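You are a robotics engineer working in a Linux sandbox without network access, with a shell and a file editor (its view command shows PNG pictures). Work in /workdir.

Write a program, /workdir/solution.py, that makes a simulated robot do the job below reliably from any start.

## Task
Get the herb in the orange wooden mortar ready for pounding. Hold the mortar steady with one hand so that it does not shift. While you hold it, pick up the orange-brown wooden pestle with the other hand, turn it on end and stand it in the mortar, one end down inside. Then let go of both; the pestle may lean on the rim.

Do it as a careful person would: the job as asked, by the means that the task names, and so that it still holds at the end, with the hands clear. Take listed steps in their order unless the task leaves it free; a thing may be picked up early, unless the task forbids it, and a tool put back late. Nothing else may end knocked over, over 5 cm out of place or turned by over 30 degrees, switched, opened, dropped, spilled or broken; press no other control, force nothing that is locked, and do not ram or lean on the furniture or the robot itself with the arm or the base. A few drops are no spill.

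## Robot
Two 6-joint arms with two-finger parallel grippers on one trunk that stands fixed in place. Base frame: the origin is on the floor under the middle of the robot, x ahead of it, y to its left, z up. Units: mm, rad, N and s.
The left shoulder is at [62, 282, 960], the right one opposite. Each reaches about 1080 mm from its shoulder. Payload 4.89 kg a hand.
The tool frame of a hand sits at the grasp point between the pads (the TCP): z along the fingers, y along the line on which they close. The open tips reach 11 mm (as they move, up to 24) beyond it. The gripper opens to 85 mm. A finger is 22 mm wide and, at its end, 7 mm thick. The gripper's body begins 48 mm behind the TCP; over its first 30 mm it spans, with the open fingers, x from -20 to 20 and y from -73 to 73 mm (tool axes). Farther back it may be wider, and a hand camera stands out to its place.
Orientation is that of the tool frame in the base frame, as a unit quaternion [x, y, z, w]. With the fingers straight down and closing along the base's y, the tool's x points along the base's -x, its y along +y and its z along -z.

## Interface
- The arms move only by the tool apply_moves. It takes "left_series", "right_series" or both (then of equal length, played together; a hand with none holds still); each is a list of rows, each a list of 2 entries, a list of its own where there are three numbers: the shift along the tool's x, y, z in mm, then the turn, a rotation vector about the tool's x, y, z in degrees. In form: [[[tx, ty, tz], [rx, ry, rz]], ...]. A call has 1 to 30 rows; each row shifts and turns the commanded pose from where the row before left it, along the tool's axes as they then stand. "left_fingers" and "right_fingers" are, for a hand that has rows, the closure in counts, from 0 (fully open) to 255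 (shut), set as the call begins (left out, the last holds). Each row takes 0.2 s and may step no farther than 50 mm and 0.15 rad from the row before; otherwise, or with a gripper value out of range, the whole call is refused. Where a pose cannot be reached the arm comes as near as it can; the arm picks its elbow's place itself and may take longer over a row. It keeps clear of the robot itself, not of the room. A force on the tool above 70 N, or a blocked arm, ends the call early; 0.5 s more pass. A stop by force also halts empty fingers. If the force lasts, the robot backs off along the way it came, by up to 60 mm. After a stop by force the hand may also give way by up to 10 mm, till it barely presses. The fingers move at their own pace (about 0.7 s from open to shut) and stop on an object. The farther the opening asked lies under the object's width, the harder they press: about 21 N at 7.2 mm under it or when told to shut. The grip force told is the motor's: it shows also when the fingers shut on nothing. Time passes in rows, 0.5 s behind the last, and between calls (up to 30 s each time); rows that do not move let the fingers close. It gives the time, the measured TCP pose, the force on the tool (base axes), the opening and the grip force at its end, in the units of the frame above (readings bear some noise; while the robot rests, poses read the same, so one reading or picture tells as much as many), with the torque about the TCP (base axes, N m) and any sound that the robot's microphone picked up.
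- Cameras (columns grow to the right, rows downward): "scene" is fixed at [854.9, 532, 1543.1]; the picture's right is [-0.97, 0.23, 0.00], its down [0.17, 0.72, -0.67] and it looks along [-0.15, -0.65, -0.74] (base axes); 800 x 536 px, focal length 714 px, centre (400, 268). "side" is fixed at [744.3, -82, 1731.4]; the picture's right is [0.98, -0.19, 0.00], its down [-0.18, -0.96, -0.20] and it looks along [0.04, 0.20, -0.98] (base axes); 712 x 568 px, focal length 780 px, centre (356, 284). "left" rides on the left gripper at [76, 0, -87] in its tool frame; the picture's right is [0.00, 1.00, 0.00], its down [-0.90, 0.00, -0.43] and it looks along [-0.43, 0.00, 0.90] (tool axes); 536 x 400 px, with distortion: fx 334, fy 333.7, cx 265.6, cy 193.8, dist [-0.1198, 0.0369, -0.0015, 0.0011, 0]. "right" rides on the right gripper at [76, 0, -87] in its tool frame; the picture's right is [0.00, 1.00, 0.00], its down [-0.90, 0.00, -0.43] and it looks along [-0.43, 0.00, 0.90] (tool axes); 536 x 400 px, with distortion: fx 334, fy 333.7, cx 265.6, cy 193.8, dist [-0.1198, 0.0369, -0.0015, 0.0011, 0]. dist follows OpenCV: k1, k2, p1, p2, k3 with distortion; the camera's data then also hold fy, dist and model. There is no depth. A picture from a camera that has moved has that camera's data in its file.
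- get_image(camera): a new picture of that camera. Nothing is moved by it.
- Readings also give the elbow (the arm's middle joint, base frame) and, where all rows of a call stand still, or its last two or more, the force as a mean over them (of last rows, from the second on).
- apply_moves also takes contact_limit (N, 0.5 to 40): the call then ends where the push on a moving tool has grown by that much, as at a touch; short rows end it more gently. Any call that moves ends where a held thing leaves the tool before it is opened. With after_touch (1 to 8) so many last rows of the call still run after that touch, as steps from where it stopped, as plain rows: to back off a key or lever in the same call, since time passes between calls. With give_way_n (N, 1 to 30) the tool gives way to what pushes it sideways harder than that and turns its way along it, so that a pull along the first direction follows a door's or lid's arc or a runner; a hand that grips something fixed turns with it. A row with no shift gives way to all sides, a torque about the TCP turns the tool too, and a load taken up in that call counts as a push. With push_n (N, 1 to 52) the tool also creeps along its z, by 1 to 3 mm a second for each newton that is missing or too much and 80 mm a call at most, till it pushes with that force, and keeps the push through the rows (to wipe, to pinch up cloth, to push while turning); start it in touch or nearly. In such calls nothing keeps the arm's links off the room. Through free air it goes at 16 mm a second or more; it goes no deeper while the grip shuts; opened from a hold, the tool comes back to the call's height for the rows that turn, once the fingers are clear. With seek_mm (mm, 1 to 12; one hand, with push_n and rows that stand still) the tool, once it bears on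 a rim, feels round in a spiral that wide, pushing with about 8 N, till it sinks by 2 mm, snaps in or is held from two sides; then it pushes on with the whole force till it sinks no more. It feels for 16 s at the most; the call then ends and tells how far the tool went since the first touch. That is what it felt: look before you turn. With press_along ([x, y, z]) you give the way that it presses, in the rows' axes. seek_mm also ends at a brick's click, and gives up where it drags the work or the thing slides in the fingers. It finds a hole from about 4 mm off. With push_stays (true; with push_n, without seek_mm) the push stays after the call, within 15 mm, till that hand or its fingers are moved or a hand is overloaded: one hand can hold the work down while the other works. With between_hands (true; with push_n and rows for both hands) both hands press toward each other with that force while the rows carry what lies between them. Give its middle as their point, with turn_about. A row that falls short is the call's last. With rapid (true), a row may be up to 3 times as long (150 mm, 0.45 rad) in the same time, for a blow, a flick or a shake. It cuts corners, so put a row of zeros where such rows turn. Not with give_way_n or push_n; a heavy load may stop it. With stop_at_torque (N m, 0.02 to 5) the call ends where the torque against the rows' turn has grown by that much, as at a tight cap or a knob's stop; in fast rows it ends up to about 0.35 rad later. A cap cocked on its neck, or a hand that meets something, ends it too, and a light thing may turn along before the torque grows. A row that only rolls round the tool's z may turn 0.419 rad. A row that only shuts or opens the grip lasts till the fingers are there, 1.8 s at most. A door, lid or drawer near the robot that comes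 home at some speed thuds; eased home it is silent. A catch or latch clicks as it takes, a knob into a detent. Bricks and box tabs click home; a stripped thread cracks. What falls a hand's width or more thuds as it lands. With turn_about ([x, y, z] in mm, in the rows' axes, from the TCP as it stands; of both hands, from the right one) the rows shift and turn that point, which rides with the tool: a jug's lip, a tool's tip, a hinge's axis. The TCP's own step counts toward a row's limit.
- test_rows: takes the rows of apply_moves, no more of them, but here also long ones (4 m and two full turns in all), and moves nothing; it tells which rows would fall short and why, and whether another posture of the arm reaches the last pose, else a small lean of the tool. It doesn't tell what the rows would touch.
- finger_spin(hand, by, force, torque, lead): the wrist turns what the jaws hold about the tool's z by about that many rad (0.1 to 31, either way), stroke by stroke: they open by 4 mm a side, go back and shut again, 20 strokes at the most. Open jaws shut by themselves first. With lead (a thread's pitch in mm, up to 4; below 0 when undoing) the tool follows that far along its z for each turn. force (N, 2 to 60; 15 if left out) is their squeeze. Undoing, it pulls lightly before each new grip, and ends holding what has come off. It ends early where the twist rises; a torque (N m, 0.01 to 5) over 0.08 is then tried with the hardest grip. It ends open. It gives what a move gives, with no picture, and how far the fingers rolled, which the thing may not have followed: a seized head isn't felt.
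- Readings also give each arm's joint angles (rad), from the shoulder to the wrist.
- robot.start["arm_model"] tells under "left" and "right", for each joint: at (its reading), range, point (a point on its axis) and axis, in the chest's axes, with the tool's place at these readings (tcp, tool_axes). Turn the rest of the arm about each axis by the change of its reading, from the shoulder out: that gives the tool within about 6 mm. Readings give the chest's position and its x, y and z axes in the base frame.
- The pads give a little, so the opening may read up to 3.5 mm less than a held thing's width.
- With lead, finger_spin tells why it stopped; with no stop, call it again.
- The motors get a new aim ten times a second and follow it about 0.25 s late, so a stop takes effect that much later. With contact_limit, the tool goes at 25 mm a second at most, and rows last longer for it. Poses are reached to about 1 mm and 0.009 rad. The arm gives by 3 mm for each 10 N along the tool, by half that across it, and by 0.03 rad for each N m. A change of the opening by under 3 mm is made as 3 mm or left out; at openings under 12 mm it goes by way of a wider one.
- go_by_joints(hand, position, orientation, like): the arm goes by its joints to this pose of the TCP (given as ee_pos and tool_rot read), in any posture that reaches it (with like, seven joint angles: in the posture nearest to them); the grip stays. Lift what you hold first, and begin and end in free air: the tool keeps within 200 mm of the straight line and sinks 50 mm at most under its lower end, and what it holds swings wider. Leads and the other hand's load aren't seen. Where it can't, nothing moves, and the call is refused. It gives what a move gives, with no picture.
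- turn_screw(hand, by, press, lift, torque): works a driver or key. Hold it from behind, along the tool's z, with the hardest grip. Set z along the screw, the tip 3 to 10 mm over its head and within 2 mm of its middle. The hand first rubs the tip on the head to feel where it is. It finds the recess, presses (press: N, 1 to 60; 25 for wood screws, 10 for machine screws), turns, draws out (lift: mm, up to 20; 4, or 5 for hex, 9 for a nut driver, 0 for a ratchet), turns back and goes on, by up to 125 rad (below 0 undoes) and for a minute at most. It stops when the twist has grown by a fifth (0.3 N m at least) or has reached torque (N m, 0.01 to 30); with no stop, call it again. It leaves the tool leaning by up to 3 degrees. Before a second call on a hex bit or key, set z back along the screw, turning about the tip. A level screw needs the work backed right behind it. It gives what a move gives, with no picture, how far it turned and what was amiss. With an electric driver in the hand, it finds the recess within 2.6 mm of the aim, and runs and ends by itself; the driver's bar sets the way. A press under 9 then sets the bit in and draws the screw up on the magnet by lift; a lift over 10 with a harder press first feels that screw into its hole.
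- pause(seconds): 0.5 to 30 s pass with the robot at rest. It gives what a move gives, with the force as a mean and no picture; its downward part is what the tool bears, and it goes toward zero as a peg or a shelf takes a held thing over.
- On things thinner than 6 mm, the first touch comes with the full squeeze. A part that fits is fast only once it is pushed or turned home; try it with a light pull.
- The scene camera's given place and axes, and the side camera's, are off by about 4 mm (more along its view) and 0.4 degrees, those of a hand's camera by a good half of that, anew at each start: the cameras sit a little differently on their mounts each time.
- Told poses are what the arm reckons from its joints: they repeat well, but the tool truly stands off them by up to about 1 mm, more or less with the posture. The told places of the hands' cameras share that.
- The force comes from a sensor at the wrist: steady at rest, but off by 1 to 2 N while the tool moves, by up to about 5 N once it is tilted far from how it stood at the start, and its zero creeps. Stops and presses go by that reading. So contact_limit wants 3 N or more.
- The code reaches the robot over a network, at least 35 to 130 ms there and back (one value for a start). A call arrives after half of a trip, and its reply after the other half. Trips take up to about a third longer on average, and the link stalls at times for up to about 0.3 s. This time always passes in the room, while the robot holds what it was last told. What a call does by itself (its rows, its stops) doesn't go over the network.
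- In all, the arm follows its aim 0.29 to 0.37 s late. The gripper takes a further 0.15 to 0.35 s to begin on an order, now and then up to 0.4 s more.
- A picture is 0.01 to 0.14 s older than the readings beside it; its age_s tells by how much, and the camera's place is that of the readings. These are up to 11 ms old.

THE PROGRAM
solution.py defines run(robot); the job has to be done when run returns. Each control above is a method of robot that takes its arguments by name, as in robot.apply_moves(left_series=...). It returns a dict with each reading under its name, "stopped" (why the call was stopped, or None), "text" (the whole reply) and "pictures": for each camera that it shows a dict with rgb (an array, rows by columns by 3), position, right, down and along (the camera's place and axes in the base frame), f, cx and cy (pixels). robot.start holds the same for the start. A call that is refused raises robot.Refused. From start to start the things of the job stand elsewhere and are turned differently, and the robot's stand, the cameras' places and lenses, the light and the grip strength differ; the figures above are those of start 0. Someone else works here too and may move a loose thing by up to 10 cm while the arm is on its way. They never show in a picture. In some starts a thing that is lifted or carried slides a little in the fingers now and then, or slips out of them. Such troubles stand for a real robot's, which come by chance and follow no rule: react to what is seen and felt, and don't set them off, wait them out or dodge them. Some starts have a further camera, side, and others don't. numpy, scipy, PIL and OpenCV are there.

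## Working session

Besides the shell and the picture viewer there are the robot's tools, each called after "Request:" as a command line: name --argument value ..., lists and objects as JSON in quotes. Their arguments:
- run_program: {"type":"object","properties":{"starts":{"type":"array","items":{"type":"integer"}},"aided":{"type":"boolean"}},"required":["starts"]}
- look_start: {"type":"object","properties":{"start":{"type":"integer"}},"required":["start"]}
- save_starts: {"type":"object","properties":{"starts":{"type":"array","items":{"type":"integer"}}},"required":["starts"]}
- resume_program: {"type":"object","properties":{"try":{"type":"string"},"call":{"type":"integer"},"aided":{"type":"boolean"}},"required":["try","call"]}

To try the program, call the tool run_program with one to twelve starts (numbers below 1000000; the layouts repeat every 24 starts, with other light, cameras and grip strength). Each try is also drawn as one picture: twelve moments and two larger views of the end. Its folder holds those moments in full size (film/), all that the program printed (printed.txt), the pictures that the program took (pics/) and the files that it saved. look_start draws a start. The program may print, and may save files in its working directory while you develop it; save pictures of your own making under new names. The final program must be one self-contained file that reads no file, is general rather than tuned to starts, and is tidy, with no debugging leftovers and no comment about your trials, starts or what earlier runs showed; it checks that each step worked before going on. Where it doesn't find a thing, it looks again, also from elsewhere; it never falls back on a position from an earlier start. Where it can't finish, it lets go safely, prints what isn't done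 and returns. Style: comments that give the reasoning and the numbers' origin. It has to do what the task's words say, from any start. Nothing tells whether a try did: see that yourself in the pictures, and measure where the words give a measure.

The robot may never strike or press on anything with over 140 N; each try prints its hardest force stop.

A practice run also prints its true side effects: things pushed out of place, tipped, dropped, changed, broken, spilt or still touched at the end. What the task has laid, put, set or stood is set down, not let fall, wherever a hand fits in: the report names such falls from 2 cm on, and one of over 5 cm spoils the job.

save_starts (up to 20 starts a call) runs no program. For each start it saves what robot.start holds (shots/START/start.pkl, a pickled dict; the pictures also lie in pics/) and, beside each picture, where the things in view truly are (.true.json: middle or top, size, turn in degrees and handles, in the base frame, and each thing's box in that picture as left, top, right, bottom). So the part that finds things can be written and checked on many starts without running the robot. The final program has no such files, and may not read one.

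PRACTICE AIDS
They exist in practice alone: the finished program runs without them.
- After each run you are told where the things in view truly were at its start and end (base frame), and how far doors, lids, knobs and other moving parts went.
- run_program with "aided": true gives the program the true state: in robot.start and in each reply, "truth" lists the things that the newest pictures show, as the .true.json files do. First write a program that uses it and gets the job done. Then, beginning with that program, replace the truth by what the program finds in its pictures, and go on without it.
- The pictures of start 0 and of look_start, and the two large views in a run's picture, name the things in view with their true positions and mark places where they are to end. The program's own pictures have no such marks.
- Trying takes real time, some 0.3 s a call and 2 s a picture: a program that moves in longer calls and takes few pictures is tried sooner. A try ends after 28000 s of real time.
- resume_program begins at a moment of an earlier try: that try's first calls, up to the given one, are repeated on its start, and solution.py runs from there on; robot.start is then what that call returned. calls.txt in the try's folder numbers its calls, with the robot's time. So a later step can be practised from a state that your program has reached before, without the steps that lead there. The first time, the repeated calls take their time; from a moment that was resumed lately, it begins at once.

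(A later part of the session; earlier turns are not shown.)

```bash
cd /workdir; cat src/c_see.py
```

```text
# ---------------------------------------------------------------- seeing

# support: the share of the visible outline that lies on an edge of the right colours.
# seen: the share of the whole outline that does. misfit: the mean miss, in pixels.
Fit = namedtuple("Fit", "centre axis support seen misfit")


class View:
    """A picture, its camera, and what is known to stand in the way."""

    def __init__(self, picture, blockers, mouth=None):
        self.eye = np.array(picture["position"], float)
        self.axes = np.array([picture[k] for k in ("right", "down", "along")], float)
        self.focal = np.array([picture["f"], picture.get("fy", picture["f"])])
        self.middle = np.array([picture["cx"], picture["cy"]])
        self.distortion = picture.get("dist", np.zeros(5))
        self.mouth = mouth
        # A hand's camera sits inside its own ball, which must not blind it.
        apart = norm(blockers.centres - self.eye) > blockers.radii + 5
        self.blockers = Balls(blockers.centres[apart], blockers.radii[apart])

        # Table, walls and robot are grey, which tells the camera's colour cast.
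        rgb = np.asarray(picture["rgb"], np.float32)
        smooth = cv2.GaussianBlur(rgb, (0, 0), 0.8)
        high, low = smooth.max(-1), smooth.min(-1)
        grey = smooth[(low > 25) & (high < 245) & (high - low < 0.25 * high)]
        cast = np.median(grey / grey[:, 1:2], 0) if len(grey) > 1000 else 1
        self.rgb = rgb / cast
        red, green, blue = np.moveaxis(smooth / cast, -1, 0)
        # Saturation: both woods about 0.7, cardboard 0.5, the mortar's pale inside 0.35.
        # Hue (0 red, 1 yellow): pestle about 0.35, mortar and cardboard 0.5, leaves 0.9.
        chroma = np.maximum(red - blue, 1)
        saturation, hue = chroma / (red + 8), (green - blue) / chroma
        # Deep in the mortar the saturation is high again, but the rim has twice the chroma.
        vivid = ramp(chroma / cv2.blur(cv2.dilate(chroma, np.ones((21, 21))), (21, 21)), 0.45, 0.75)
        self.likeness = {
            "mortar": ramp(saturation, 0.4, 0.55) * ramp(hue, 0.33, 0.42) * ramp(hue, 0.85, 0.75) * vivid,
            "pestle": ramp(saturation, 0.45, 0.62) * ramp(hue, 0.05, 0.15) * ramp(hue, 0.50, 0.43)}

    def project(self, points):
        """Pixels of the points, and which of them are in the picture."""
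        local = (points - self.eye) @ self.axes.T
        x, y = np.moveaxis(local[..., :2] / np.maximum(local[..., 2:], 1), -1, 0)
        k1, k2, p1, p2, k3 = self.distortion
        r2 = np.minimum(x * x + y * y, 1.5)  # the lens model holds no farther out
        k = 1 + r2 * (k1 + r2 * (k2 + r2 * k3))
        pixel = self.middle + self.focal * np.stack([
            x * k + 2 * p1 * x * y + p2 * (r2 + 2 * x * x),
            y * k + 2 * p2 * x * y + p1 * (r2 + 2 * y * y)], -1)
        size = np.array(self.rgb.shape[1::-1])
        inside = np.all((pixel > 3) & (pixel < size - 4), -1) & (local[..., 2] > 10) & (r2 < 1.5)
        return pixel, inside

    def read(self, image, points):
        pixel = self.project(points)[0]
        return map_coordinates(image, [pixel[..., 1], pixel[..., 0]], order=1, mode="nearest")

    def sees(self, name, points):
        """Which points of a thing are in the picture, and clear of the arms and the mortar."""
        ray, far = unit(points - self.eye), norm(points - self.eye)
        to_ball = self.blockers.centres - self.eye
        along = np.clip(ray @ to_ball.T, 0, far[:, None])
        miss = norm(along[..., None] * ray[:, None] - to_ball)
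        free = self.project(points)[1] & np.all(miss > self.blockers.radii + 1, -1)
        if name == "pestle" and self.mouth is not None:
            # In front the mortar hides the pestle; behind, it has too much the same colour.
            trace = points[:, None] + np.arange(-250, 250, 6.0)[:, None] * ray[:, None] - self.mouth
            free &= ~np.any((norm(trace[..., :2]) < MORTAR_RADIUS + 2)
                            & (trace[..., 2] < 2) & (trace[..., 2] > -MORTAR_HEIGHT), -1)
        return free

    def edges(self, name, points, normals, reach):
        """How many pixels along each normal the thing's colour ends, how clearly, and mm per pixel."""
        scale = 1 / np.maximum(norm(self.project(points + normals)[0] - self.project(points)[0]), 0.05)
        steps = np.arange(-reach - 4, reach + 4.01, 0.5)  # in pixels
        line = points[:, None] + (steps * scale[:, None])[..., None] * normals[:, None]
        # The colour class says which edge is meant; the plain contrast places it without bias.
        drop = -gaussian_filter1d(self.read(self.likeness[name], line), 4, order=1) * 10
        colours = np.stack([self.read(self.rgb[..., c], line) for c in range(3)], -1)
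        contrast = norm(gaussian_filter1d(colours, 1.5, axis=1, order=1))
        merit = np.maximum(drop, 0) * np.sqrt(contrast) * (np.abs(steps) <= reach)
        best = merit.argmax(1)
        near = merit ** 6 * (np.abs(steps - steps[best, None]) <= 1.5) + 1e-30
        return near @ steps / near.sum(1), drop[np.arange(len(best)), best], scale


def mortar_outline(mouth, axis, eye):
    """Points on the two edges of the orange rim, with normals that point off the orange."""
    out = level(np.arange(0, 360, 7.5))
    tangent = np.cross(axis, out)
    edges = []
    for radius, side in ((MOUTH_RADIUS, -1), (MORTAR_RADIUS - LIP_ROUNDING, 1)):
        ring = mouth + radius * out - (LIP_ROUNDING if side > 0 else 1) * axis
        normal = side * unit(np.cross(tangent, eye - ring))
        if side > 0:
            # Where the outer wall faces the camera, orange borders on orange.
            free = normal[:, 2] > -0.05
            ring, normal = (ring + LIP_ROUNDING * normal)[free], normal[free]
        edges.append((ring, normal))
    return tuple(np.concatenate(part) for part in zip(*edges))


def pestle_outline(middle, axis, eye):
    """Points where the line of sight grazes the pestle, with their normals."""
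    arc = np.append(0, np.cumsum(norm(np.diff(PESTLE_PROFILE, axis=0))))
    at = np.arange(1.5, arc[-1], 3)

    def profile(u):
        return np.stack([np.interp(u, arc, column) for column in PESTLE_PROFILE.T], -1)

    along, radius = profile(at).T[..., None]
    run, rise = unit(profile(at + 1.5) - profile(at - 1.5)).T[..., None]
    ring = middle + along * axis
    sight = across(ring - eye, axis)
    cos = (rise / run * dot(ring - eye, axis) - radius) / norm(sight)[:, None]
    sin = np.sqrt(np.maximum(1 - cos ** 2, 0))
    out = np.stack([cos * unit(sight) + side * sin * np.cross(axis, unit(sight)) for side in (1, -1)])
    grazed = sin[:, 0] > 0
    return tuple(part[:, grazed].reshape(-1, 3) for part in (ring + radius * out, run * out - rise * axis))


OUTLINES = {"mortar": mortar_outline, "pestle": pestle_outline}


def fit(view, name, centre, axis, shift, turn, doubt=12):
    """Move a thing from a guess until its outline lies on the picture's edges.

    shift and turn are 3 x 3 matrices that weigh a change of the centre and of the axis,
    against a miss of one pixel at one point. doubt is how far the guess may be off.
    """
    # A seventh unknown is the fraction of a pixel by which blur widens the whole outline.
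    guess = np.concatenate([centre, axis, [0]])
    now, prior = guess.copy(), block_diag(shift, turn, 3)
    widest = np.clip(doubt * view.focal[0] / norm(centre - view.eye), 4, 40)
    for reach in np.maximum(widest * np.array([1, 0.6, 0.3, 0.15, 0, 0, 0]), 3):
        points, normals = OUTLINES[name](centre, axis, view.eye)
        visible = view.sees(name, points)
        if visible.sum() < 12:
            return Fit(centre, axis, 0, 0, np.inf)
        points, normals = points[visible], normals[visible]
        offset, clarity, scale = view.edges(name, points, normals, reach)
        offset = offset - now[6]
        effect = np.column_stack([normals, dot(points - centre, axis) * normals, scale]) / scale[:, None]
        fixed = np.vstack([prior, np.pad(1000 * axis, (3, 1))])  # the axis keeps its length
        pull = np.append(prior @ (guess - now), 0)
        change = np.zeros(7)
        for slack in reach * np.array([1, 0.5, 0.3, 0.25]):
            # Edges far from the rest belong to something else and count for little.
            weight = ramp(clarity, 0.1, 0.4) / np.hypot(1, ((offset - effect @ change) / slack) ** 2)
            change = np.linalg.lstsq(np.vstack([weight[:, None] * effect, fixed]),
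                                     np.append(weight * offset, pull), rcond=None)[0]
        now += change
        now[3:6] = unit(now[3:6])
        centre, axis = now[:3].copy(), now[3:6].copy()
    miss = np.where(clarity > 0.2, np.abs(offset - effect @ change), np.inf)
    good = miss < 1 + 0.3 / scale  # a pixel for the edge, 0.3 mm for the measured shape
    return Fit(centre, axis, good.mean(), good.sum() / len(visible), np.minimum(miss, 2).mean())


def best_fit(fits, support=0.72, seen=0.35):
    fits = [f for f in fits if f.support >= support and f.seen >= seen]
    return min(fits, key=lambda f: f.misfit - f.seen, default=None)


def peaks(places, scores, count=3):
    """Indices of the best few scores whose places lie well apart."""
    scores, found = scores.copy(), []
    while len(found) < count and len(scores) and scores.max() > 0.25:
        found.append(scores.argmax())
        scores[norm(places - places[found[-1]]) < 30] = 0
    return found


def table_places(height):
    """All that the arms could reach, in steps finer than the rim is wide."""
    x, y = np.meshgrid(np.arange(250, 1300, 7.0), np.arange(-800, 800, 7.0))
    return np.stack([x.ravel(), y.ravel(), np.full(x.size, height)], -1)


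def colour_share(view, name, points):
    return (view.read(view.likeness[name], points) * view.project(points)[1]).mean(-1)


def find_mortar(view, table, last=None):
    """Look for an orange ring with no orange just beyond it or just inside its far side."""
    places = table_places(table + MORTAR_HEIGHT)
    places = places[view.project(places)[1]]
    rim = (MOUTH_RADIUS + MORTAR_RADIUS) / 2
    scores = colour_share(view, "mortar", places[:, None] + rim * level(np.arange(0, 360, 22.5)))
    places, scores = places[scores > 0.3], scores[scores > 0.3]
    far = level(heading_of(places - view.eye)[:, None] + np.linspace(-75, 75, 7))
    for radius in (rim + 16, rim - 13):
        scores = scores - 0.5 * colour_share(view, "mortar", places[:, None] + radius * far)
    guesses = [places[i] for i in peaks(places, scores)] + ([] if last is None else [last])
    return best_fit(fit(view, "mortar", mouth, UP, np.eye(3) / 30, np.eye(3) * 1000) for mouth in guesses)


def find_lying_pestle(view, table, last=None):
    """Look for a brown bar with nothing brown beside it or beyond its ends."""
    places = table_places(table + PESTLE_RADIUS)
    places = places[colour_share(view, "pestle", places[:, None]) > 0.4]
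    ways = level(np.arange(0, 180, 6.0))
    places, axes = np.repeat(places, len(ways), 0), np.tile(ways, (len(places), 1))
    spine = places[:, None] + np.linspace(-88, 88, 12)[:, None] * axes[:, None]
    side = unit(np.cross(axes, places - view.eye))[:, None]
    ends = places[:, None] + np.array([-116, -106, 106, 116])[:, None] * axes[:, None]
    scores = colour_share(view, "pestle", spine) - 0.3 * colour_share(view, "pestle", ends)
    for aside in (-26, 26):
        scores -= 0.5 * colour_share(view, "pestle", spine[:, ::2] + aside * side)
    guesses = [(places[i], axes[i]) for i in peaks(places, scores)] + ([last[:2]] if last else [])
    # It lies on the table, though one end may rest on something low, such as a plate's edge.
    return best_fit(fit(view, "pestle", np.append(middle[:2], table + PESTLE_RADIUS), end * axis,
                        np.diag([1 / 30, 1 / 30, 1 / 2]), np.diag([2, 2, 25]))
                    for middle, axis in guesses for end in (1, -1))


def fit_held_pestle(view, middle, axis, closing):
    """Between flat pads the pestle can only slide and swivel, both at right angles to them."""
    squeezed = np.outer(closing, closing)
    aside = np.cross(closing, axis)
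    return best_fit((fit(view, "pestle", middle + slide * axis, swing(axis, aside, swivel),
                         np.eye(3) / 20 + squeezed / 2, np.eye(3) * 2 + 50 * squeezed, doubt=4)
                     for slide in range(-24, 25, 8) for swivel in (-10, 0, 10)), support=0.65)


def find_standing_pestle(view):
    """Try the ways in which the pestle can lean from the mortar's floor against its rim."""
    fits = []
    for azimuth, lean, end in grid(range(0, 360, 30), (18, 30), (1, -1)).T:
        up = swing(UP, level(azimuth), lean)
        on_rim = view.mouth + (MOUTH_RADIUS - PESTLE_RADIUS / up[2]) * level(azimuth)
        middle = on_rim + (FOOT - (MORTAR_DEPTH - PESTLE_RADIUS) / up[2]) * up
        found = fit(view, "pestle", middle, end * up, np.eye(3) / 10, np.eye(3) * 5)
        foot = found.centre - FOOT * end * found.axis - view.mouth
        if norm(foot[:2]) < MOUTH_RADIUS - 10 and abs(foot[2] + MORTAR_DEPTH - PESTLE_RADIUS) < 25:
            fits.append(found)
    return best_fit(fits, seen=0.2)
```

```bash
cd /workdir; cat src/d_plan.py src/e_job.py
```

```text
# ---------------------------------------------------------------- planning

# A margin is a clearance or a distance from an arm's limit, as a share of what is wanted.
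# Plans are tried in the order of preference, and the first with this much is taken.
GOOD_MARGIN = 0.6

# Openings. Flat pads read 16 on the curved 13 mm wall, and 32.5 on the pestle.
ON_WALL, AROUND_WALL = 16.0, 36.0
ON_PESTLE, AROUND_PESTLE = 32.5, 54.0

# The pestle is set down a little off centre, toward the side it will lean to. It then
# rests steeply enough for its foot not to slide, with its weight well inside the rim.
FOOT_ASIDE = 12.0
ENTRY_LEAN = 7.0
RESTING_LEAN = 14.0
ENTRY_RISE = MORTAR_DEPTH + 35  # clears the rim even if the pestle has slid in the fingers

# A held pestle, in tool axes: the centre of its lower end, and the way up from there.
Held = namedtuple("Held", "foot up")


def first_good(plans):
    """Of (margin, plan) pairs, the first good one, or else the best."""
    best = (-np.inf, None)
    for margin, plan in plans:
        if margin > best[0]:
            best = (margin, plan)
        if margin >= GOOD_MARGIN:
            break
    return best


def comfort(arm, pose):
    """The margin to full stretch, to the wrist's singularity and to the last joint's stop."""
    posture = arm.posture(pose.p, pose.axes[..., 2])
    return np.min([posture.slack / 20, (posture.squareness - 10) / 20,
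                   (arm.roll_limit - np.abs(arm.roll(*pose))) / 10], 0)


def pinch_pose(arm, mouth, heading, tilt):
    """Pads on both faces of the wall, on the side away from the other arm.

    The middle of the curved piece of wall between the pads lies 52 mm from the mortar's
    axis. The pads lie mostly beyond the TCP, so it stays 3 mm short of the tangent point.
    The wall thickens inward lower down: a shallow pinch that leans 2 degrees that way
    does not rock the mortar.
    """
    ahead, outward = level(heading), level(heading - 90 * arm.inward)
    down = swing(-UP, -outward, 2)
    return Pose(mouth + 52 * outward - 3 * ahead, frame(swing(down, ahead, tilt), down))


def grasp_pose(middle, way, tilt, camera):
    """Fingers slanted along the pestle, toward the end that is to go down.

    40 mm behind the middle, the pads close on the handle's bulge and will stay clear of
    the rim. 11 mm above the axis, the tips pass 3 mm over the table as they shut.
    """
    way = unit(across(way, UP))
    return Pose(middle - 40 * way + 11 * UP, frame(swing(-UP, way, tilt), camera * way))


def as_held(pose, middle, way):
    """The pestle in tool axes. The pads centre it between them."""
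    middle, way = np.array([middle - pose.p, way]) @ pose.axes * [1, 0, 1]
    return Held(middle + FOOT * unit(way), -unit(way))


def standing_pose(held, mouth, heading, azimuth, rise=0.0, lean=ENTRY_LEAN):
    """The hand's pose with the pestle's foot this far over the mortar's floor."""
    # Higher up the foot keeps farther to the free side, away from the holding fingers.
    aside = (FOOT_ASIDE + 0.06 * rise) * level(azimuth)
    foot = mouth + aside + (rise + PESTLE_RADIUS - MORTAR_DEPTH) * UP
    axes = frame(swing(UP, level(azimuth), lean), level(heading)) @ frame(held.up, TOOL_Z).T
    return Pose(foot - rotate(axes, held.foot), axes)


def plan_standing(arm, held, mouth, holder):
    """The hand's heading and the direction of lean that leave the most room."""
    turn, azimuth = grid(range(-60, 61, 10), range(0, 360, 15))
    heading = heading_of(mouth - arm.shoulder) + turn
    stages = [(rise, ENTRY_LEAN, ON_PESTLE, 0) for rise in np.linspace(ENTRY_RISE, 0, 4)]
    stages += [(0, RESTING_LEAN, AROUND_PESTLE, back) for back in (0, 60)]
    margins = []
    for rise, lean, opening, back in stages:
        pose = standing_pose(held, mouth, heading, azimuth, rise, lean)
        pestle = pestle_balls(pose.p + rotate(pose.axes, held.foot + FOOT * held.up),
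                              rotate(pose.axes, held.up))
        hand = arm.balls(*backed(pose, back), opening)
        margins += [comfort(arm, backed(pose, back)), gap(hand, holder) / 25,
                    gap(pestle, holder) / 18, gap_to_mortar(hand, mouth) / 12]
    # The worst margin decides; the others only break near ties.
    worst = np.min(margins, 0)
    best = (worst + 0.3 * np.minimum(margins, 1.5).mean(0)).argmax()
    return worst[best], (heading[best], azimuth[best])


def plan_grasp(arm, pestle, mouth, holder):
    """A grasp from which the pestle can also be stood up; the thick end down if it can be."""
    def plans():
        for camera, end, tilt in itertools.product((1, -1), (1, -1), (40, 30, 50, 20, 10)):
            pose = grasp_pose(pestle.centre, end * pestle.axis, tilt, camera)
            margins = []
            for rise in (0, 60):
                hand = arm.balls(*raised(pose, rise), AROUND_PESTLE)
                over_table = lowest(without(hand, arm.FINGER_BALLS)) - pestle.centre[2] + PESTLE_RADIUS
                margins += [comfort(arm, raised(pose, rise)), gap(hand, holder) / 25,
                            gap_to_mortar(hand, mouth) / 10, over_table / 50]
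            if min(margins) > 0:
                held = as_held(pose, pestle.centre, end * pestle.axis)
                margins.append(plan_standing(arm, held, mouth, holder)[0])
            yield min(margins), (end, tilt, camera)
    return first_good(plans())


def plan_hold(arms, pestle, mouth):
    """Which hand holds the mortar, and how, so that the other hand can do its part."""
    def plans():
        natural = HANDS[::-1] if pestle.centre[1] > mouth[1] else HANDS
        for (holder, picker), tilt, turn in itertools.product(
                (natural, natural[::-1]), (48, 35, 60), (10, 30, -10, 50)):
            arm = arms[holder]
            heading = heading_of(mouth - arm.shoulder) + turn * arm.inward
            pose = pinch_pose(arm, mouth, heading, tilt)
            margin = min(comfort(arm, pose), comfort(arm, raised(pose, 45)))
            if margin > 0:
                margin = min(margin, plan_grasp(arms[picker], pestle, mouth, arm.balls(*pose, ON_WALL))[0])
            yield margin, (holder, picker, heading, tilt)
    return first_good(plans())


# ---------------------------------------------------------------- acting

class Setback(Exception):
    """A step did not work, but it can be tried again."""


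class Unfinished(Exception):
    """There is no way to go on."""


class Hand:
    """One arm and its gripper. All hands share the latest readings."""

    def __init__(self, robot, readings, name):
        self.robot, self.readings, self.name = robot, readings, name
        self.arm = Arm(robot.start, name)
        self.symmetry = 0

    @property
    def pose(self):
        return Pose(np.array(self.readings[f"{self.name}_ee_pos"], float),
                    Rotation.from_quat(self.readings[f"{self.name}_tool_rot"]).as_matrix())

    @property
    def opening(self):
        return self.readings[f"{self.name}_opening"]

    def grips(self, width):
        return abs(self.opening - width) < 6 and self.readings[f"{self.name}_grip_force"] > 5

    def balls(self):
        return self.arm.balls(*self.pose, self.opening)

    def centred(self, picture):
        """The picture of this hand's camera, with the camera's sideways error taken out.

        The fingers mirror each other about the tool's middle. Convolving a row of the
        picture with itself tells how well it mirrors about each column.
        """
        grey = np.log(np.asarray(picture["rgb"], np.float32).mean(-1) + 20)
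        fingers = grey[int(0.58 * len(grey)):int(0.83 * len(grey))]
        slopes = np.clip(cv2.Sobel(cv2.GaussianBlur(fingers, (0, 0), 1), cv2.CV_32F, 1, 0), -0.5, 0.5)
        self.symmetry = self.symmetry - sum(np.convolve(row, row) for row in slopes)
        aside = np.arange(len(self.symmetry)) / 2 - picture["cx"]
        aside = aside[np.argmax(self.symmetry * (np.abs(aside) < 15))]
        # The fingertips are 112 mm from the camera.
        error = np.clip(aside, -15, 15) * 112 / picture["f"] * np.array(picture["right"])
        return {**picture, "position": picture["position"] - error}

    def follow(self, p, axes, opening=None, touch=None):
        """Run through the poses, of which the first is the present one. False if stopped."""
        shifts = rotate(np.swapaxes(axes[:-1], 1, 2), np.diff(p, axis=0))
        turns = Rotation.from_matrix(np.swapaxes(axes[:-1], 1, 2) @ axes[1:]).as_rotvec(degrees=True)
        rows = np.stack([shifts, turns], 1).tolist()
        options = {} if touch is None else {"contact_limit": touch}
        if opening is not None:
            options[f"{self.name}_fingers"] = round(255 * (1 - opening / 85))
        for first in range(0, len(rows), 30):
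            reply = self.robot.apply_moves(**{f"{self.name}_series": rows[first:first + 30]}, **options)
            self.readings.update(reply)
            if reply["stopped"]:
                return False
        return True

    def glide(self, goal, step=35, **options):
        """Go straight to the pose, by at most step mm and 7 degrees a row. False if stopped."""
        here = self.pose
        turn = (angle_between(here.axes[:, 2], goal.axes[:, 2])
                + abs(self.arm.roll(*goal) - self.arm.roll(*here)))
        steps = max(norm(goal.p - here.p) / step, turn / 7, 1)
        return self.follow(*self.arm.between(here, goal, int(np.ceil(steps))), **options)

    def move(self, goal, **options):
        """Glide where nothing should be in the way, and make sure of having arrived."""
        for _ in range(2):
            if not self.glide(goal, **options):
                raise Setback(f"the {self.name} hand was {self.readings['stopped']}")
            if norm(self.pose.p - goal.p) < 3:
                return
        raise Setback(f"the {self.name} hand fell short")

    def ease(self, goal, **options):
        """Move slowly among things, and stop at a touch."""
        self.move(goal, step=5, touch=6, **options)

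    def feel(self, goal):
        """Creep toward the pose; True on a touch. The stop comes 0.3 s, or 2 mm, late."""
        return not self.glide(goal, step=1.3, touch=4)

    def travel(self, goal, height, **options):
        """Go up to the height, across, and down to the goal or as near as the arm reaches."""
        for p, axes in (self.pose, goal):
            waypoint = self.arm.within_reach(Pose(np.append(p[:2], max(p[2], height)), axes))
            if norm(waypoint.p - self.pose.p) > 3 or axes is goal.axes:
                self.move(waypoint, **(options if axes is goal.axes else {}))
        if goal.p[2] < height:
            self.ease(self.arm.within_reach(goal))

    def set_fingers(self, opening):
        self.glide(self.pose, opening=opening)

    def draw_back(self, height):
        """Leave along the fingers, which is the way that is always free, to above the height."""
        here = self.pose
        if here.p[2] < height - 5:
            self.glide(self.arm.within_reach(backed(here, 70)), step=15)
            self.glide(self.arm.within_reach(raised(self.pose, max(height - self.pose.p[2], 0))))


class Job:
    def __init__(self, robot):
        self.robot = robot
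        self.readings = dict(robot.start)
        self.hands = {name: Hand(robot, self.readings, name) for name in HANDS}
        self.fixed_cameras = [name for name in robot.start["pictures"] if name not in HANDS]
        self.table = USUAL_TABLE
        self.mouth = self.pestle = self.holder = self.picker = self.grasp = self.held = None

    @property
    def free_height(self):
        """A height for travelling, well over anything that stands on a kitchen table."""
        return self.table + 230

    # ------------------------------------------------------------ looking

    def view(self, camera, picture=None):
        picture = picture or self.robot.get_image(camera=camera)["pictures"][camera]
        if camera in HANDS:
            picture = self.hands[camera].centred(picture)
        arms = [hand.balls() for hand in self.hands.values()]
        return View(picture, Balls(*map(np.concatenate, zip(*arms))), self.mouth)

    def see_mortar(self, view):
        found = find_mortar(view, self.table, self.mouth)
        if found:
            self.mouth = found.centre
            self.table = found.centre[2] - MORTAR_HEIGHT
        return bool(found)

    def see_pestle(self, view):
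        found = find_lying_pestle(view, self.table, self.pestle)
        if found:
            self.pestle = found
        return bool(found)

    def views(self):
        """One new view after another: the fixed cameras, then the free hands from above."""
        for camera in self.fixed_cameras:
            yield self.view(camera)
        free = [hand for hand in self.hands.values() if not (hand.grips(ON_WALL) or hand.grips(ON_PESTLE))]
        for (ahead, aside), hand in itertools.product(((650, 280), (780, 150), (780, 400), (450, 280)), free):
            # From here the camera looks down ahead over a patch some 600 mm across.
            place = np.array([ahead, -aside * hand.arm.inward, self.free_height + 70])
            lookout = Pose(place, frame(swing(-UP, level(0), 5), -level(0)))
            others = [other.balls() for other in self.hands.values() if other is not hand]
            if gap(hand.arm.balls(*lookout, 85), *others) > 40:
                hand.travel(lookout, self.free_height, opening=85)
                yield self.view(hand.name)

    def search(self, see, what, at_hand=()):
        if not any(see(view) for view in itertools.chain(at_hand, self.views())):
            raise Unfinished(f"the {what} is not to be seen")

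    def survey(self):
        pictures = self.robot.start["pictures"]
        first = [self.view(camera, pictures[camera]) for camera in (*self.fixed_cameras, *HANDS)]
        self.search(self.see_mortar, "mortar", first)
        for view in first:
            view.mouth = self.mouth
        self.search(self.see_pestle, "pestle", first)

    def look_at_mortar(self, tolerance):
        """Correct the mortar's place with the holder's camera; it may have been moved."""
        before = self.mouth
        if not self.see_mortar(self.view(self.holder.name)):
            self.holder.draw_back(self.free_height)
            self.search(self.see_mortar, "mortar")
        elif norm(self.mouth - before) < tolerance:
            return
        raise Setback("the mortar is not where it was")

    def look_at_pestle(self, tolerance):
        before = self.pestle
        if not self.see_pestle(self.view(self.picker.name)):
            self.picker.draw_back(self.free_height)
            self.search(self.see_pestle, "pestle")
        elif angle_between(self.pestle.axis, before.axis) < 15 and norm(self.pestle.centre - before.centre) < tolerance:
            return
        raise Setback("the pestle is not where it was")

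    def look_at_grip(self, tolerance):
        """Follow a slide in the fingers. The fit alone places the foot to about 7 mm."""
        pose, held = self.picker.pose, self.held
        found = fit_held_pestle(self.view(self.picker.name), pose.p + pose.axes @ (held.foot + FOOT * held.up),
                                -self.grasp[0] * pose.axes @ held.up, pose.axes[:, 1])
        if found:
            seen = as_held(pose, found.centre, self.grasp[0] * found.axis)
            if norm(seen.foot - held.foot) > tolerance:
                print(f"The pestle has slid by {norm(seen.foot - held.foot):.0f} mm in the fingers.")
                self.held = seen
        return self.held is held

    def pestle_stands(self, hand):
        """Whether this hand's camera, or else a fixed one, shows the pestle in the mortar."""
        return any(find_standing_pestle(self.view(camera)) for camera in (hand.name, *self.fixed_cameras))

    # ------------------------------------------------------------ the steps

    def hold_mortar(self):
        margin, plan = plan_hold({name: hand.arm for name, hand in self.hands.items()}, self.pestle, self.mouth)
        if margin <= 0:
            raise Unfinished("the two hands cannot reach mortar and pestle together")
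        self.holder, self.picker = self.hands[plan[0]], self.hands[plan[1]]
        hand, (heading, tilt) = self.holder, plan[2:]

        def pinch():
            return pinch_pose(hand.arm, self.mouth, heading, tilt)

        # The first look is from 250 mm, steeply; the second from just above the pinch.
        lookout = Pose(self.mouth + 130 * UP - 70 * level(heading), frame(swing(-UP, level(heading), 20), -UP))
        hand.travel(lookout, self.free_height, opening=85)
        self.look_at_mortar(tolerance=40)
        hand.move(Pose(pinch().p + 65 * UP - 30 * level(heading), pinch().axes), opening=AROUND_WALL)
        self.look_at_mortar(tolerance=8)
        hand.move(raised(pinch(), 45))
        hand.ease(pinch())
        hand.set_fingers(0)
        if not hand.grips(ON_WALL):
            hand.set_fingers(AROUND_WALL)
            raise Setback("the fingers did not close on the mortar's wall")

    def pick_pestle(self):
        hand = self.picker
        margin, self.grasp = plan_grasp(hand.arm, self.pestle, self.mouth, self.holder.balls())
        if margin <= 0:
            raise Unfinished("the pestle lies where the free hand cannot take it")
        end, tilt, camera = self.grasp

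        def grasp():
            return grasp_pose(self.pestle.centre, end * self.pestle.axis, tilt, camera)

        hand.travel(raised(grasp(), 120), self.free_height, opening=AROUND_PESTLE)
        self.look_at_pestle(tolerance=30)
        hand.ease(raised(grasp(), 45))
        self.look_at_pestle(tolerance=8)
        # The tips have only 3 mm to spare, so the table's height is felt, not seen.
        hand.ease(raised(grasp(), 6))
        if hand.feel(raised(grasp(), -14)):
            tips = hand.pose.p[2] - np.abs(hand.pose.axes[2]) @ [11, 0, tip_reach(hand.opening)]
            if tips > self.table + 8:
                raise Setback("a finger met something beside the pestle")
            self.pestle = self.pestle._replace(centre=np.append(self.pestle.centre[:2], tips + PESTLE_RADIUS))
        hand.move(grasp())
        hand.set_fingers(0)
        if not hand.grips(ON_PESTLE):
            hand.set_fingers(AROUND_PESTLE)
            raise Setback("the fingers did not close on the pestle")
        self.held = as_held(hand.pose, self.pestle.centre, end * self.pestle.axis)
        hand.move(raised(hand.pose, 50), step=15)

    def entry(self):
        """A plan for standing the pestle up as it is held now, and the pose above the mouth."""
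        margin, plan = plan_standing(self.picker.arm, self.held, self.mouth, self.holder.balls())
        if margin <= 0:
            self.lay_pestle_back()
            raise Setback("there is no room to stand the pestle up from this grip")
        return plan, standing_pose(self.held, self.mouth, *plan, rise=ENTRY_RISE)

    def turn_on_end(self):
        """Turn 200 mm beside the mortar, so that the swinging end clears the holding hand."""
        hand, above = self.picker, self.entry()[1]
        beside = self.mouth + 200 * level(heading_of(self.mouth) - 90 * hand.arm.inward)
        spot = np.append(beside[:2], above.p[2])
        hand.travel(Pose(spot, hand.pose.axes), spot[2])
        hand.move(hand.arm.within_reach(Pose(spot, above.axes)))

    def stand_pestle(self, tolerance):
        hand = self.picker
        self.look_at_grip(tolerance)
        for _ in range(3):
            plan, above = self.entry()
            hand.move(above, step=25)
            if self.look_at_grip(tolerance):
                break

        def standing(rise, lean=ENTRY_LEAN):
            return standing_pose(self.held, self.mouth, *plan, rise, lean)

        # The floor is felt for from 18 mm above it. A touch far from it was not the floor.
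        touched = not hand.glide(standing(18), step=5, touch=5) or hand.feel(standing(-18))
        rise = hand.pose.p[2] - standing(0).p[2]
        if not (touched and abs(rise) < 12 and hand.grips(ON_PESTLE) and self.holder.grips(ON_WALL)):
            if hand.grips(ON_PESTLE):
                hand.glide(above, step=10)
            raise Setback("the pestle did not come down on the mortar's floor")
        # Take the push off, then lean it nearly onto the rim, so that it has no way to fall.
        hand.glide(standing(rise + 1))
        poses = [hand.pose] + [standing(rise + 1, lean) for lean in np.linspace(ENTRY_LEAN, RESTING_LEAN, 12)]
        hand.follow(*map(np.array, zip(*poses)), touch=4)
        for opening in (ON_PESTLE + 6, AROUND_PESTLE):
            hand.set_fingers(opening)

    def do(self):
        """Work through the steps. After a setback, go on from how things then are."""
        self.survey()
        for attempt in range(ATTEMPTS):
            try:
                if not (self.holder and self.holder.grips(ON_WALL)):
                    self.lay_pestle_back()
                    self.hold_mortar()
                if not self.picker.grips(ON_PESTLE):
                    self.pick_pestle()
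                self.turn_on_end()
                self.stand_pestle(tolerance=9)
                self.picker.draw_back(self.picker.pose.p[2] + 50)
                if self.pestle_stands(self.picker):
                    return
                raise Setback("the pestle does not stand in the mortar")
            except Setback as setback:
                print(f"Setback: {setback}.")
                for hand in self.hands.values():
                    if not (hand.grips(ON_WALL) or hand.grips(ON_PESTLE)):
                        hand.draw_back(self.free_height)
        raise Unfinished("too many setbacks")

    def lay_pestle_back(self):
        """If the pestle is in the hand, set it down where it lay."""
        hand = self.picker
        if hand and hand.grips(ON_PESTLE):
            grasp = grasp_pose(self.pestle.centre, self.grasp[0] * self.pestle.axis, *self.grasp[1:])
            height = self.free_height + 60
            hand.travel(Pose(np.append(grasp.p[:2], height), hand.pose.axes), height)
            hand.travel(raised(grasp, 60), height)
            hand.feel(raised(grasp, -5))
            hand.set_fingers(AROUND_PESTLE)
            hand.draw_back(self.free_height)

    def let_go(self):
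        """Open whatever is shut and take both hands well away."""
        if self.holder and self.holder.grips(ON_WALL):
            self.holder.set_fingers(AROUND_WALL - 2)
        for hand in filter(None, (self.picker, self.holder)):
            hand.draw_back(self.free_height)
            hand.glide(hand.arm.within_reach(backed(hand.pose, 60)))


ATTEMPTS = 12


def run(robot):
    job = Job(robot)
    try:
        job.do()
    except (Unfinished, Setback, robot.Refused) as trouble:
        print(f"Not done: the pestle does not stand in the mortar, because {trouble}.")
        job.lay_pestle_back()
        job.let_go()
        return
    job.let_go()
    if job.pestle_stands(job.holder):
        print("Done: the pestle stands in the mortar and both hands are clear.")
    else:
        print("Not sure: the pestle stood in the mortar, but the last look does not show it there.")
```

```bash
cd /workdir; cat dev/build.sh dev/trace.py dev/sum.py; ls runs | tail -30; cat runs/010_start52/out.txt | cut -c1-220
```

```text
#!/bin/bash
cd /workdir
if [ "$1" = dev ]; then cat src/[a-e]_*.py dev/trace.py $2 > solution.py; else cat src/[a-e]_*.py > solution.py; fi
python -c "import ast;ast.parse(open('solution.py').read())" && wc -l solution.py


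# ---- development recorder (not part of the final program)
_run = run
def run(robot):
    import pickle, time, traceback, builtins
    np.set_printoptions(precision=1, suppress=True, linewidth=220)
    log, out = [robot.start], open('out.txt', 'w')
    def say(*a): builtins.print(*a, file=out, flush=True)
    def both(*a): builtins.print(*a); say('>>', *a)
    globals()['print'] = both
    class Rec:
        start, Refused = robot.start, robot.Refused
        def __getattr__(self, k):
            def call(**kw):
                r = getattr(robot, k)(**kw); log.append(r)
                if k == 'apply_moves':
                    h = 'left' if 'left_series' in kw else 'right'
                    say(len(log) - 1, traceback.extract_stack()[-5].name + '/' + traceback.extract_stack()[-4].name, h, len(kw[h + '_series']), 't', r['time_s'], r[h + '_ee_pos'], 'F', r['left_wrist_force'], r['right_wrist_force'], 'o', r['left_opening'], r['right_opening'], (r['stopped'] or '')[:90], [q for q in r if 'reach' in q])
                else:
                    say(len(log) - 1, k, kw, [(x['name'], x['centre'], x['yaw'], x['tilt']) for x in r.get('truth', []) if 'wooden' in x['name']])
                return r
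            return call
    for name in ('find_mortar', 'find_lying_pestle', 'fit_held_pestle', 'find_standing_pestle', 'as_held'):
        def wrap(f, name=name):
            def g(*a, **k):
                r = f(*a, **k)
                if name != 'as_held' or traceback.extract_stack()[-2].name != 'plans':
                    say('    ', name, r and [np.round(x, 2).tolist() for x in r])
                return r
            return g
        globals()[name] = wrap(globals()[name])
    try:
        _run(Rec())
    finally:
        pickle.dump(log, open('log.pkl', 'wb'))
import sys,glob,re
for d in sorted(glob.glob(sys.argv[1]),key=lambda d:int(d.split('start')[1])):
    L=open(d+'/out.txt').read().splitlines()
    print(d,[l[3:] for l in L if l.startswith('>>')])
    im=[l for l in L if 'get_image' in l]
    for l in im[-2:]: print('     ',l[l.index('['):])
    print('      floor',[re.search(r'\[.*?\]',l).group() for l in L if 'stand_pestle/feel' in l],'stand',[l[26:] for l in L if 'find_standing' in l])
006_start2
006_start3
006_start4
006_start6
006_start7
006_start8
006_start9
007_start0
007_start3
008_start3
008_start4
008_start40
008_start41
008_start42
008_start43
008_start44
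008_start45
009_start3
010_start3
010_start46
010_start47
010_start48
010_start49
010_start50
010_start51
010_start52
010_start53
010_start54
010_start55
010_start56
     find_mortar [[888.27, -127.81, 864.92], [0.0, 0.0, 1.0], 1.0, 1.0, 0.32]
     find_lying_pestle [[902.94, 74.27, 768.55], [0.98, 0.2, 0.08], 1.0, 1.0, 0.16]
1 travel/move right 9 t 3.3 [827.4, -162.4, 994.9] F [0.1, -0.3, -0.2] [0.2, 0.7, -0.3] o 85.2 85.2  []
2 get_image {'camera': 'right'} [('wooden mortar', [896.0, -124.0, 805.0], -90.0, 0), ('wooden pestle', [913.0, 77.0, 766.0], 16.0, 9)]
     find_mortar [[893.06, -126.03, 862.09], [-0.0, -0.0, 1.0], 1.0, 1.0, 0.27]
3 hold_mortar/move right 5 t 5.6 [889.8, -187.7, 927.2] F [0.0, -0.4, -0.2] [1.8, 2.4, -0.2] o 85.2 36.0  []
4 get_image {'camera': 'right'} [('wooden mortar', [896.0, -124.0, 805.0], -90.0, 0), ('wooden pestle', [913.0, 77.0, 766.0], 16.0, 9)]
     find_mortar [[893.04, -126.74, 860.45], [-0.0, 0.0, 1.0], 1.0, 1.0, 0.4]
5 hold_mortar/move right 2 t 7.1 [915.6, -173.3, 906.3] F [-0.2, -0.3, -0.2] [1.7, 2.3, -0.2] o 85.2 36.0  []
6 ease/move right 10 t 9.9 [916.4, -173.4, 860.0] F [0.0, -0.1, -0.3] [2.0, 2.5, -0.2] o 85.2 36.0  []
7 hold_mortar/set_fingers right 1 t 11.5 [916.2, -173.2, 860.1] F [0.2, -0.3, -0.6] [1.5, 2.9, 0.3] o 85.2 16.3  []
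8 travel/move left 30 t 18.4 [853.6, 68.3, 984.1] F [0.8, -0.6, -1.0] [1.3, 2.7, 0.7] o 54.4 16.3  []
9 travel/move left 1 t 19.4 [863.3, 65.6, 980.2] F [0.8, -0.6, -1.4] [1.5, 2.2, 0.6] o 54.4 16.3  []
10 ease/move left 17 t 23.6 [865.1, 66.3, 899.2] F [1.2, -0.7, -1.3] [1.9, 2.7, 0.6] o 54.4 16.3  []
11 get_image {'camera': 'left'} [('wooden mortar', [895.0, -125.0, 805.0], -89.0, 0), ('wooden pestle', [913.0, 77.0, 766.0], 16.0, 9)]
     find_lying_pestle [[909.87, 76.19, 764.78], [0.96, 0.28, -0.0], 1.0, 1.0, 0.13]
12 ease/move left 16 t 28.1 [871.0, 64.9, 820.0] F [1.3, -0.3, -1.7] [1.8, 2.4, 0.7] o 54.4 16.3  []
13 get_image {'camera': 'left'} [('wooden mortar', [895.0, -125.0, 805.0], -89.0, 0), ('wooden pestle', [913.0, 77.0, 766.0], 16.0, 9)]
     find_lying_pestle [[909.93, 76.47, 764.49], [0.96, 0.28, 0.0], 1.0, 0.95, 0.25]
14 ease/move left 8 t 31.1 [872.1, 66.1, 782.5] F [1.3, -0.6, -1.3] [1.4, 2.5, 0.8] o 54.4 16.3  []
15 pick_pestle/feel left 17 t 34.1 [871.7, 65.7, 772.5] F [1.3, -0.1, -0.7] [1.8, 2.5, 0.4] o 54.4 16.3 stopped in row 12 (left hand): the force on the tool changed by as much as was asked; the  []
16 pick_pestle/move left 1 t 35.1 [871.6, 64.2, 778.8] F [1.2, -0.3, -2.1] [1.2, 2.4, 0.6] o 54.4 16.3  []
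17 pick_pestle/set_fingers left 1 t 37.1 [871.6, 64.3, 779.0] F [1.4, -0.8, -2.5] [1.4, 2.4, 0.5] o 32.5 16.3  []
     as_held [[85.97, -0.0, 86.86], [-0.77, 0.0, -0.64]]
18 pick_pestle/move left 4 t 38.7 [871.5, 64.7, 828.3] F [1.4, -1.0, -2.0] [1.6, 2.4, 0.5] o 0.0 16.3 stopped in row 4 (left hand): the held thing left the tool; the commanded pose is now the  []
>> Setback: the left hand was stopped in row 4 (left hand): the held thing left the tool; the commanded pose is now the measured one.
19 do/draw_back left 5 t 40.5 [828.6, 52.0, 881.9] F [1.2, -0.6, -1.8] [2.0, 2.5, -0.1] o 0.0 16.3  []
20 do/draw_back left 3 t 41.9 [828.5, 52.4, 979.2] F [1.6, -0.6, -1.8] [2.2, 1.8, -0.3] o 0.0 16.3  []
21 travel/move left 2 t 43.2 [871.0, 65.0, 979.6] F [0.8, -0.2, -1.5] [2.0, 1.6, 0.2] o 54.1 16.3  []
22 ease/move left 17 t 47.4 [872.5, 65.3, 898.7] F [0.9, -0.4, -1.4] [1.9, 2.1, 0.2] o 54.1 16.3  []
23 get_image {'camera': 'left'} [('wooden mortar', [895.0, -126.0, 805.0], -89.0, 0), ('wooden pestle', [906.0, 75.0, 766.0], 16.0, 9)]
     find_lying_pestle [[902.5, 73.65, 764.74], [0.96, 0.28, -0.0], 1.0, 1.0, 0.14]
24 ease/move left 16 t 52.0 [864.2, 63.0, 819.8] F [1.3, -0.7, -1.1] [2.1, 2.0, 0.0] o 54.1 16.3  []
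25 get_image {'camera': 'left'} [('wooden mortar', [895.0, -126.0, 805.0], -89.0, 0), ('wooden pestle', [906.0, 75.0, 766.0], 16.0, 9)]
     find_lying_pestle [[902.66, 74.35, 764.43], [0.96, 0.28, 0.0], 1.0, 0.95, 0.25]
26 ease/move left 8 t 54.8 [864.5, 62.8, 781.6] F [1.1, -0.3, -1.7] [2.2, 2.1, -0.2] o 54.1 16.3  []
27 pick_pestle/feel left 16 t 57.6 [864.5, 63.0, 772.7] F [1.4, -0.1, -0.4] [2.1, 2.3, 0.0] o 54.1 16.3 stopped in row 11 (left hand): the force on the tool changed by as much as was asked; the  []
28 pick_pestle/move left 1 t 58.6 [864.3, 63.0, 778.7] F [1.5, -0.7, -1.9] [1.7, 1.9, -0.1] o 54.1 16.3  []
29 pick_pestle/set_fingers left 1 t 60.0 [864.4, 63.0, 779.1] F [0.7, -0.5, -1.8] [1.9, 2.2, -0.1] o 32.5 16.3  []
     as_held [[85.73, -0.0, 86.69], [-0.77, 0.0, -0.64]]
30 pick_pestle/move left 4 t 61.6 [863.9, 62.8, 829.3] F [0.7, -0.2, -2.0] [2.3, 2.3, -0.1] o 30.8 16.3  []
31 travel/move left 6 t 62.4 [863.6, 62.7, 836.9] F [1.2, -0.4, -2.1] [1.5, 2.4, 0.3] o 0.0 16.3 stopped in row 1 (left hand): the held thing left the tool; the commanded pose is now the  []
>> Setback: the left hand was stopped in row 1 (left hand): the held thing left the tool; the commanded pose is now the measured one.
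32 do/draw_back left 5 t 64.2 [820.0, 50.7, 890.6] F [1.5, -0.9, -1.8] [1.8, 1.8, 0.0] o 0.0 16.3  []
33 do/draw_back left 3 t 65.6 [820.3, 50.2, 979.0] F [1.3, -0.3, -1.6] [2.4, 2.1, -0.1] o 0.0 16.3  []
34 travel/move left 2 t 67.6 [864.4, 63.0, 980.0] F [0.7, -0.4, -1.7] [2.0, 2.1, -0.2] o 54.4 16.3  []
35 ease/move left 17 t 71.8 [864.0, 63.0, 897.9] F [1.5, -0.6, -0.9] [1.7, 2.2, 0.0] o 54.4 16.3  []
36 get_image {'camera': 'left'} [('wooden mortar', [895.0, -126.0, 805.0], -89.0, 0), ('wooden pestle', [897.0, 69.0, 767.0], 15.0, 30)]
     find_lying_pestle [[892.97, 68.19, 765.75], [0.97, 0.26, -0.01], 1.0, 1.0, 0.16]
37 ease/move left 16 t 76.4 [855.1, 57.6, 821.7] F [1.2, -0.8, -0.8] [2.1, 2.3, -0.1] o 54.4 16.3  []
38 get_image {'camera': 'left'} [('wooden mortar', [895.0, -126.0, 805.0], -89.0, 0), ('wooden pestle', [897.0, 69.0, 767.0], 15.0, 30)]
     find_lying_pestle [[893.47, 68.65, 764.66], [0.97, 0.26, -0.0], 1.0, 0.95, 0.26]
39 ease/move left 9 t 79.5 [854.5, 58.7, 781.6] F [1.3, -0.3, -1.3] [2.1, 2.5, -0.4] o 54.4 16.3  []
40 pick_pestle/feel left 16 t 82.2 [854.4, 58.5, 772.7] F [1.5, -0.5, -0.2] [2.3, 2.3, -0.1] o 54.4 16.3 stopped in row 11 (left hand): the force on the tool changed by as much as was asked; the  []
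41 pick_pestle/move left 1 t 83.2 [854.2, 58.6, 779.0] F [1.3, -0.6, -2.0] [2.1, 2.4, -0.3] o 54.4 16.3  []
42 pick_pestle/set_fingers left 1 t 85.5 [855.2, 58.2, 778.8] F [0.8, -0.8, -1.5] [2.0, 2.3, -0.4] o 32.8 16.3  []
     as_held [[85.23, -0.0, 86.86], [-0.76, 0.0, -0.65]]
43 pick_pestle/move left 4 t 87.0 [854.9, 58.4, 828.6] F [1.2, -0.5, -2.9] [1.6, 2.2, 0.0] o 32.8 16.3  []
44 travel/move left 6 t 88.7 [855.3, 58.2, 974.7] F [1.0, -0.4, -1.9] [1.9, 2.7, 0.3] o 0.0 16.3 stopped in row 5 (left hand): the held thing left the tool; the commanded pose is now the  []
>> Setback: the left hand was stopped in row 5 (left hand): the held thing left the tool; the commanded pose is now the measured one.
45 travel/move left 1 t 89.8 [855.5, 58.2, 979.7] F [0.7, -0.6, -1.5] [1.8, 2.3, -0.3] o 0.0 16.0  []
46 travel/move left 1 t 91.5 [854.7, 58.5, 979.3] F [1.2, -0.7, -1.7] [2.0, 2.6, -0.4] o 54.4 16.0  []
47 ease/move left 17 t 95.7 [854.6, 58.3, 899.3] F [1.4, -0.5, -1.2] [1.8, 2.4, 0.1] o 54.4 16.0  []
48 get_image {'camera': 'left'} [('wooden mortar', [895.0, -126.0, 805.0], -89.0, 0), ('wooden pestle', [861.0, 66.0, 767.0], 10.0, 9)]
     find_lying_pestle [[857.93, 65.56, 765.47], [0.98, 0.18, -0.04], 1.0, 0.89, 0.23]
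>> Setback: the pestle is not where it was.
49 do/draw_back left 5 t 98.0 [811.4, 47.0, 953.2] F [1.5, -0.8, -1.9] [2.2, 2.2, -0.3] o 54.4 16.0  []
50 do/draw_back left 1 t 99.0 [811.9, 46.7, 979.6] F [1.1, -0.3, -1.5] [2.2, 2.3, 0.0] o 54.4 16.0  []
51 travel/move left 2 t 100.3 [817.3, 58.3, 979.6] F [0.8, -0.6, -1.3] [2.0, 1.6, -0.3] o 54.4 16.0  []
52 ease/move left 17 t 104.5 [818.7, 58.7, 896.4] F [1.1, -0.5, -1.1] [2.3, 2.4, 0.0] o 54.4 16.0  []
53 get_image {'camera': 'left'} [('wooden mortar', [895.0, -126.0, 805.0], -89.0, 0), ('wooden pestle', [861.0, 66.0, 767.0], 10.0, 9)]
     find_lying_pestle [[857.87, 65.71, 766.21], [0.98, 0.18, -0.04], 1.0, 1.0, 0.27]
54 ease/move left 15 t 108.9 [818.8, 58.4, 820.9] F [1.3, -0.3, -1.5] [1.8, 2.4, -0.1] o 54.4 16.0  []
55 get_image {'camera': 'left'} [('wooden mortar', [895.0, -126.0, 805.0], -89.0, 0), ('wooden pestle', [861.0, 66.0, 767.0], 10.0, 9)]
     find_lying_pestle [[858.08, 65.83, 765.94], [0.98, 0.18, -0.03], 1.0, 0.95, 0.38]
56 ease/move left 8 t 111.8 [818.8, 58.3, 784.0] F [1.2, -0.6, -0.9] [1.8, 2.1, -0.1] o 54.4 16.0  []
57 pick_pestle/feel left 17 t 115.1 [818.6, 58.2, 772.5] F [1.4, -0.5, 0.2] [1.9, 2.1, -0.2] o 54.4 16.0 stopped in row 13 (left hand): the force on the tool changed by as much as was asked; the  []
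58 pick_pestle/move left 1 t 116.1 [818.8, 58.1, 778.9] F [1.1, -0.9, -2.2] [1.8, 2.4, 0.2] o 54.4 16.0  []
59 pick_pestle/set_fingers left 1 t 118.5 [818.8, 58.0, 779.1] F [1.4, -0.8, -1.3] [1.8, 2.1, 0.0] o 32.5 16.0  []
     as_held [[84.12, 0.0, 88.74], [-0.75, -0.0, -0.66]]
60 pick_pestle/move left 4 t 120.1 [818.5, 58.4, 828.4] F [0.9, -0.4, -2.7] [1.8, 1.9, 0.2] o 32.5 16.0  []
61 travel/move left 6 t 122.2 [818.9, 58.7, 1032.3] F [0.9, -0.4, -2.5] [2.0, 1.8, 0.0] o 32.5 16.0  []
62 travel/move left 3 t 123.6 [921.0, 70.8, 1032.0] F [0.9, -0.7, -3.2] [1.3, 2.3, 0.7] o 32.5 16.0  []
63 turn_on_end/move left 23 t 129.3 [921.2, 71.1, 1032.2] F [-0.4, -0.2, 0.3] [2.0, 2.6, 0.1] o 32.5 16.0  []
64 get_image {'camera': 'left'} [('wooden mortar', [895.0, -126.0, 805.0], -89.0, 0), ('wooden pestle', [922.0, 56.0, 990.0], -135.0, 94)]
     fit_held_pestle [[922.72, 47.99, 992.02], [-0.07, -0.06, -1.0], 0.88, 0.52, 0.57]
     as_held [[82.02, 0.0, 93.74], [-0.78, -0.0, -0.63]]
65 stand_pestle/move left 7 t 132.2 [907.5, -87.6, 1031.7] F [0.1, 0.1, 0.8] [1.9, 2.0, -0.1] o 32.5 16.0  []
66 get_image {'camera': 'left'} [('wooden mortar', [895.0, -126.0, 806.0], -89.0, 0), ('wooden pestle', [908.0, -103.0, 985.0], -134.0, 94)]
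     fit_held_pestle [[908.41, -109.73, 988.17], [-0.08, -0.03, -1.0], 0.97, 0.65, 0.47]
     as_held [[87.19, 0.0, 92.69], [-0.8, -0.0, -0.6]]
67 do/stand_pestle left 21 t 137.8 [903.7, -92.4, 929.9] F [-0.1, 0.3, 0.5] [1.9, 2.0, -0.1] o 32.5 16.0  []
68 stand_pestle/feel left 28 t 140.5 [903.3, -92.5, 922.8] F [0.0, -0.2, 2.5] [1.7, 2.0, -0.3] o 32.5 16.0 stopped in row 10 (left hand): the force on the tool changed by as much as was asked; the  []
69 do/stand_pestle left 1 t 141.5 [904.7, -92.6, 922.9] F [0.1, -0.1, 0.4] [1.8, 2.0, -0.2] o 32.5 16.0  []
70 run/do left 12 t 144.7 [910.3, -80.5, 920.7] F [-0.4, -0.5, 0.6] [1.8, 2.3, 0.2] o 32.5 16.0  []
71 stand_pestle/set_fingers left 1 t 146.1 [910.3, -80.4, 920.6] F [-0.3, -0.8, 1.5] [1.9, 2.2, -0.3] o 38.8 16.0  []
72 stand_pestle/set_fingers left 1 t 147.4 [910.3, -80.5, 920.6] F [-0.3, -0.2, 1.6] [2.0, 2.3, -0.2] o 53.6 16.0  []
73 do/draw_back left 5 t 149.2 [899.4, -21.9, 956.6] F [0.0, -0.3, 1.6] [1.7, 1.4, -0.3] o 53.6 16.0  []
74 do/draw_back left 1 t 150.2 [899.8, -22.1, 971.2] F [-0.1, -0.7, 1.1] [2.1, 2.0, -0.1] o 53.6 16.0  []
75 get_image {'camera': 'left'} [('wooden mortar', [895.0, -126.0, 805.0], -89.0, 0), ('wooden pestle', [905.0, -93.0, 871.0], -123.0, 106)]
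     find_standing_pestle [[908.16, -105.11, 876.25], [-0.14, -0.28, -0.95], 0.97, 0.42, 0.37]
76 let_go/set_fingers right 1 t 153.0 [916.2, -173.6, 860.2] F [0.0, -0.5, 0.9] [2.1, 2.3, -0.2] o 53.6 34.3  []
77 let_go/draw_back left 5 t 154.8 [889.1, 36.7, 1007.8] F [-0.3, -0.5, 1.6] [1.8, 2.1, -0.2] o 53.6 34.3  []
78 let_go/draw_back left 1 t 155.7 [889.1, 36.5, 1007.6] F [-0.5, -0.3, 1.8] [1.9, 2.1, -0.2] o 53.6 34.3  []
79 run/let_go left 2 t 157.1 [879.6, 87.2, 1039.7] F [0.5, -0.7, 1.8] [2.1, 2.1, -0.3] o 53.6 34.3  []
80 let_go/draw_back right 5 t 158.9 [871.8, -200.9, 906.9] F [0.3, -0.7, 1.7] [2.2, 2.4, -1.0] o 53.6 34.3  []
81 let_go/draw_back right 3 t 160.3 [871.7, -201.0, 979.6] F [-0.2, -0.9, 1.7] [1.4, 2.0, -0.7] o 53.6 34.3  []
82 run/let_go right 2 t 161.4 [833.5, -223.9, 1020.2] F [-0.4, -0.8, 1.7] [1.9, 2.2, -0.9] o 53.6 34.3  []
83 get_image {'camera': 'right'} [('wooden mortar', [895.0, -126.0, 805.0], -89.0, 0), ('wooden pestle', [905.0, -93.0, 871.0], -123.0, 106)]
     find_standing_pestle [[906.18, -91.03, 869.47], [-0.08, -0.17, -0.98], 1.0, 0.51, 0.42]
>> Done: the pestle stands in the mortar and both hands are clear.
```

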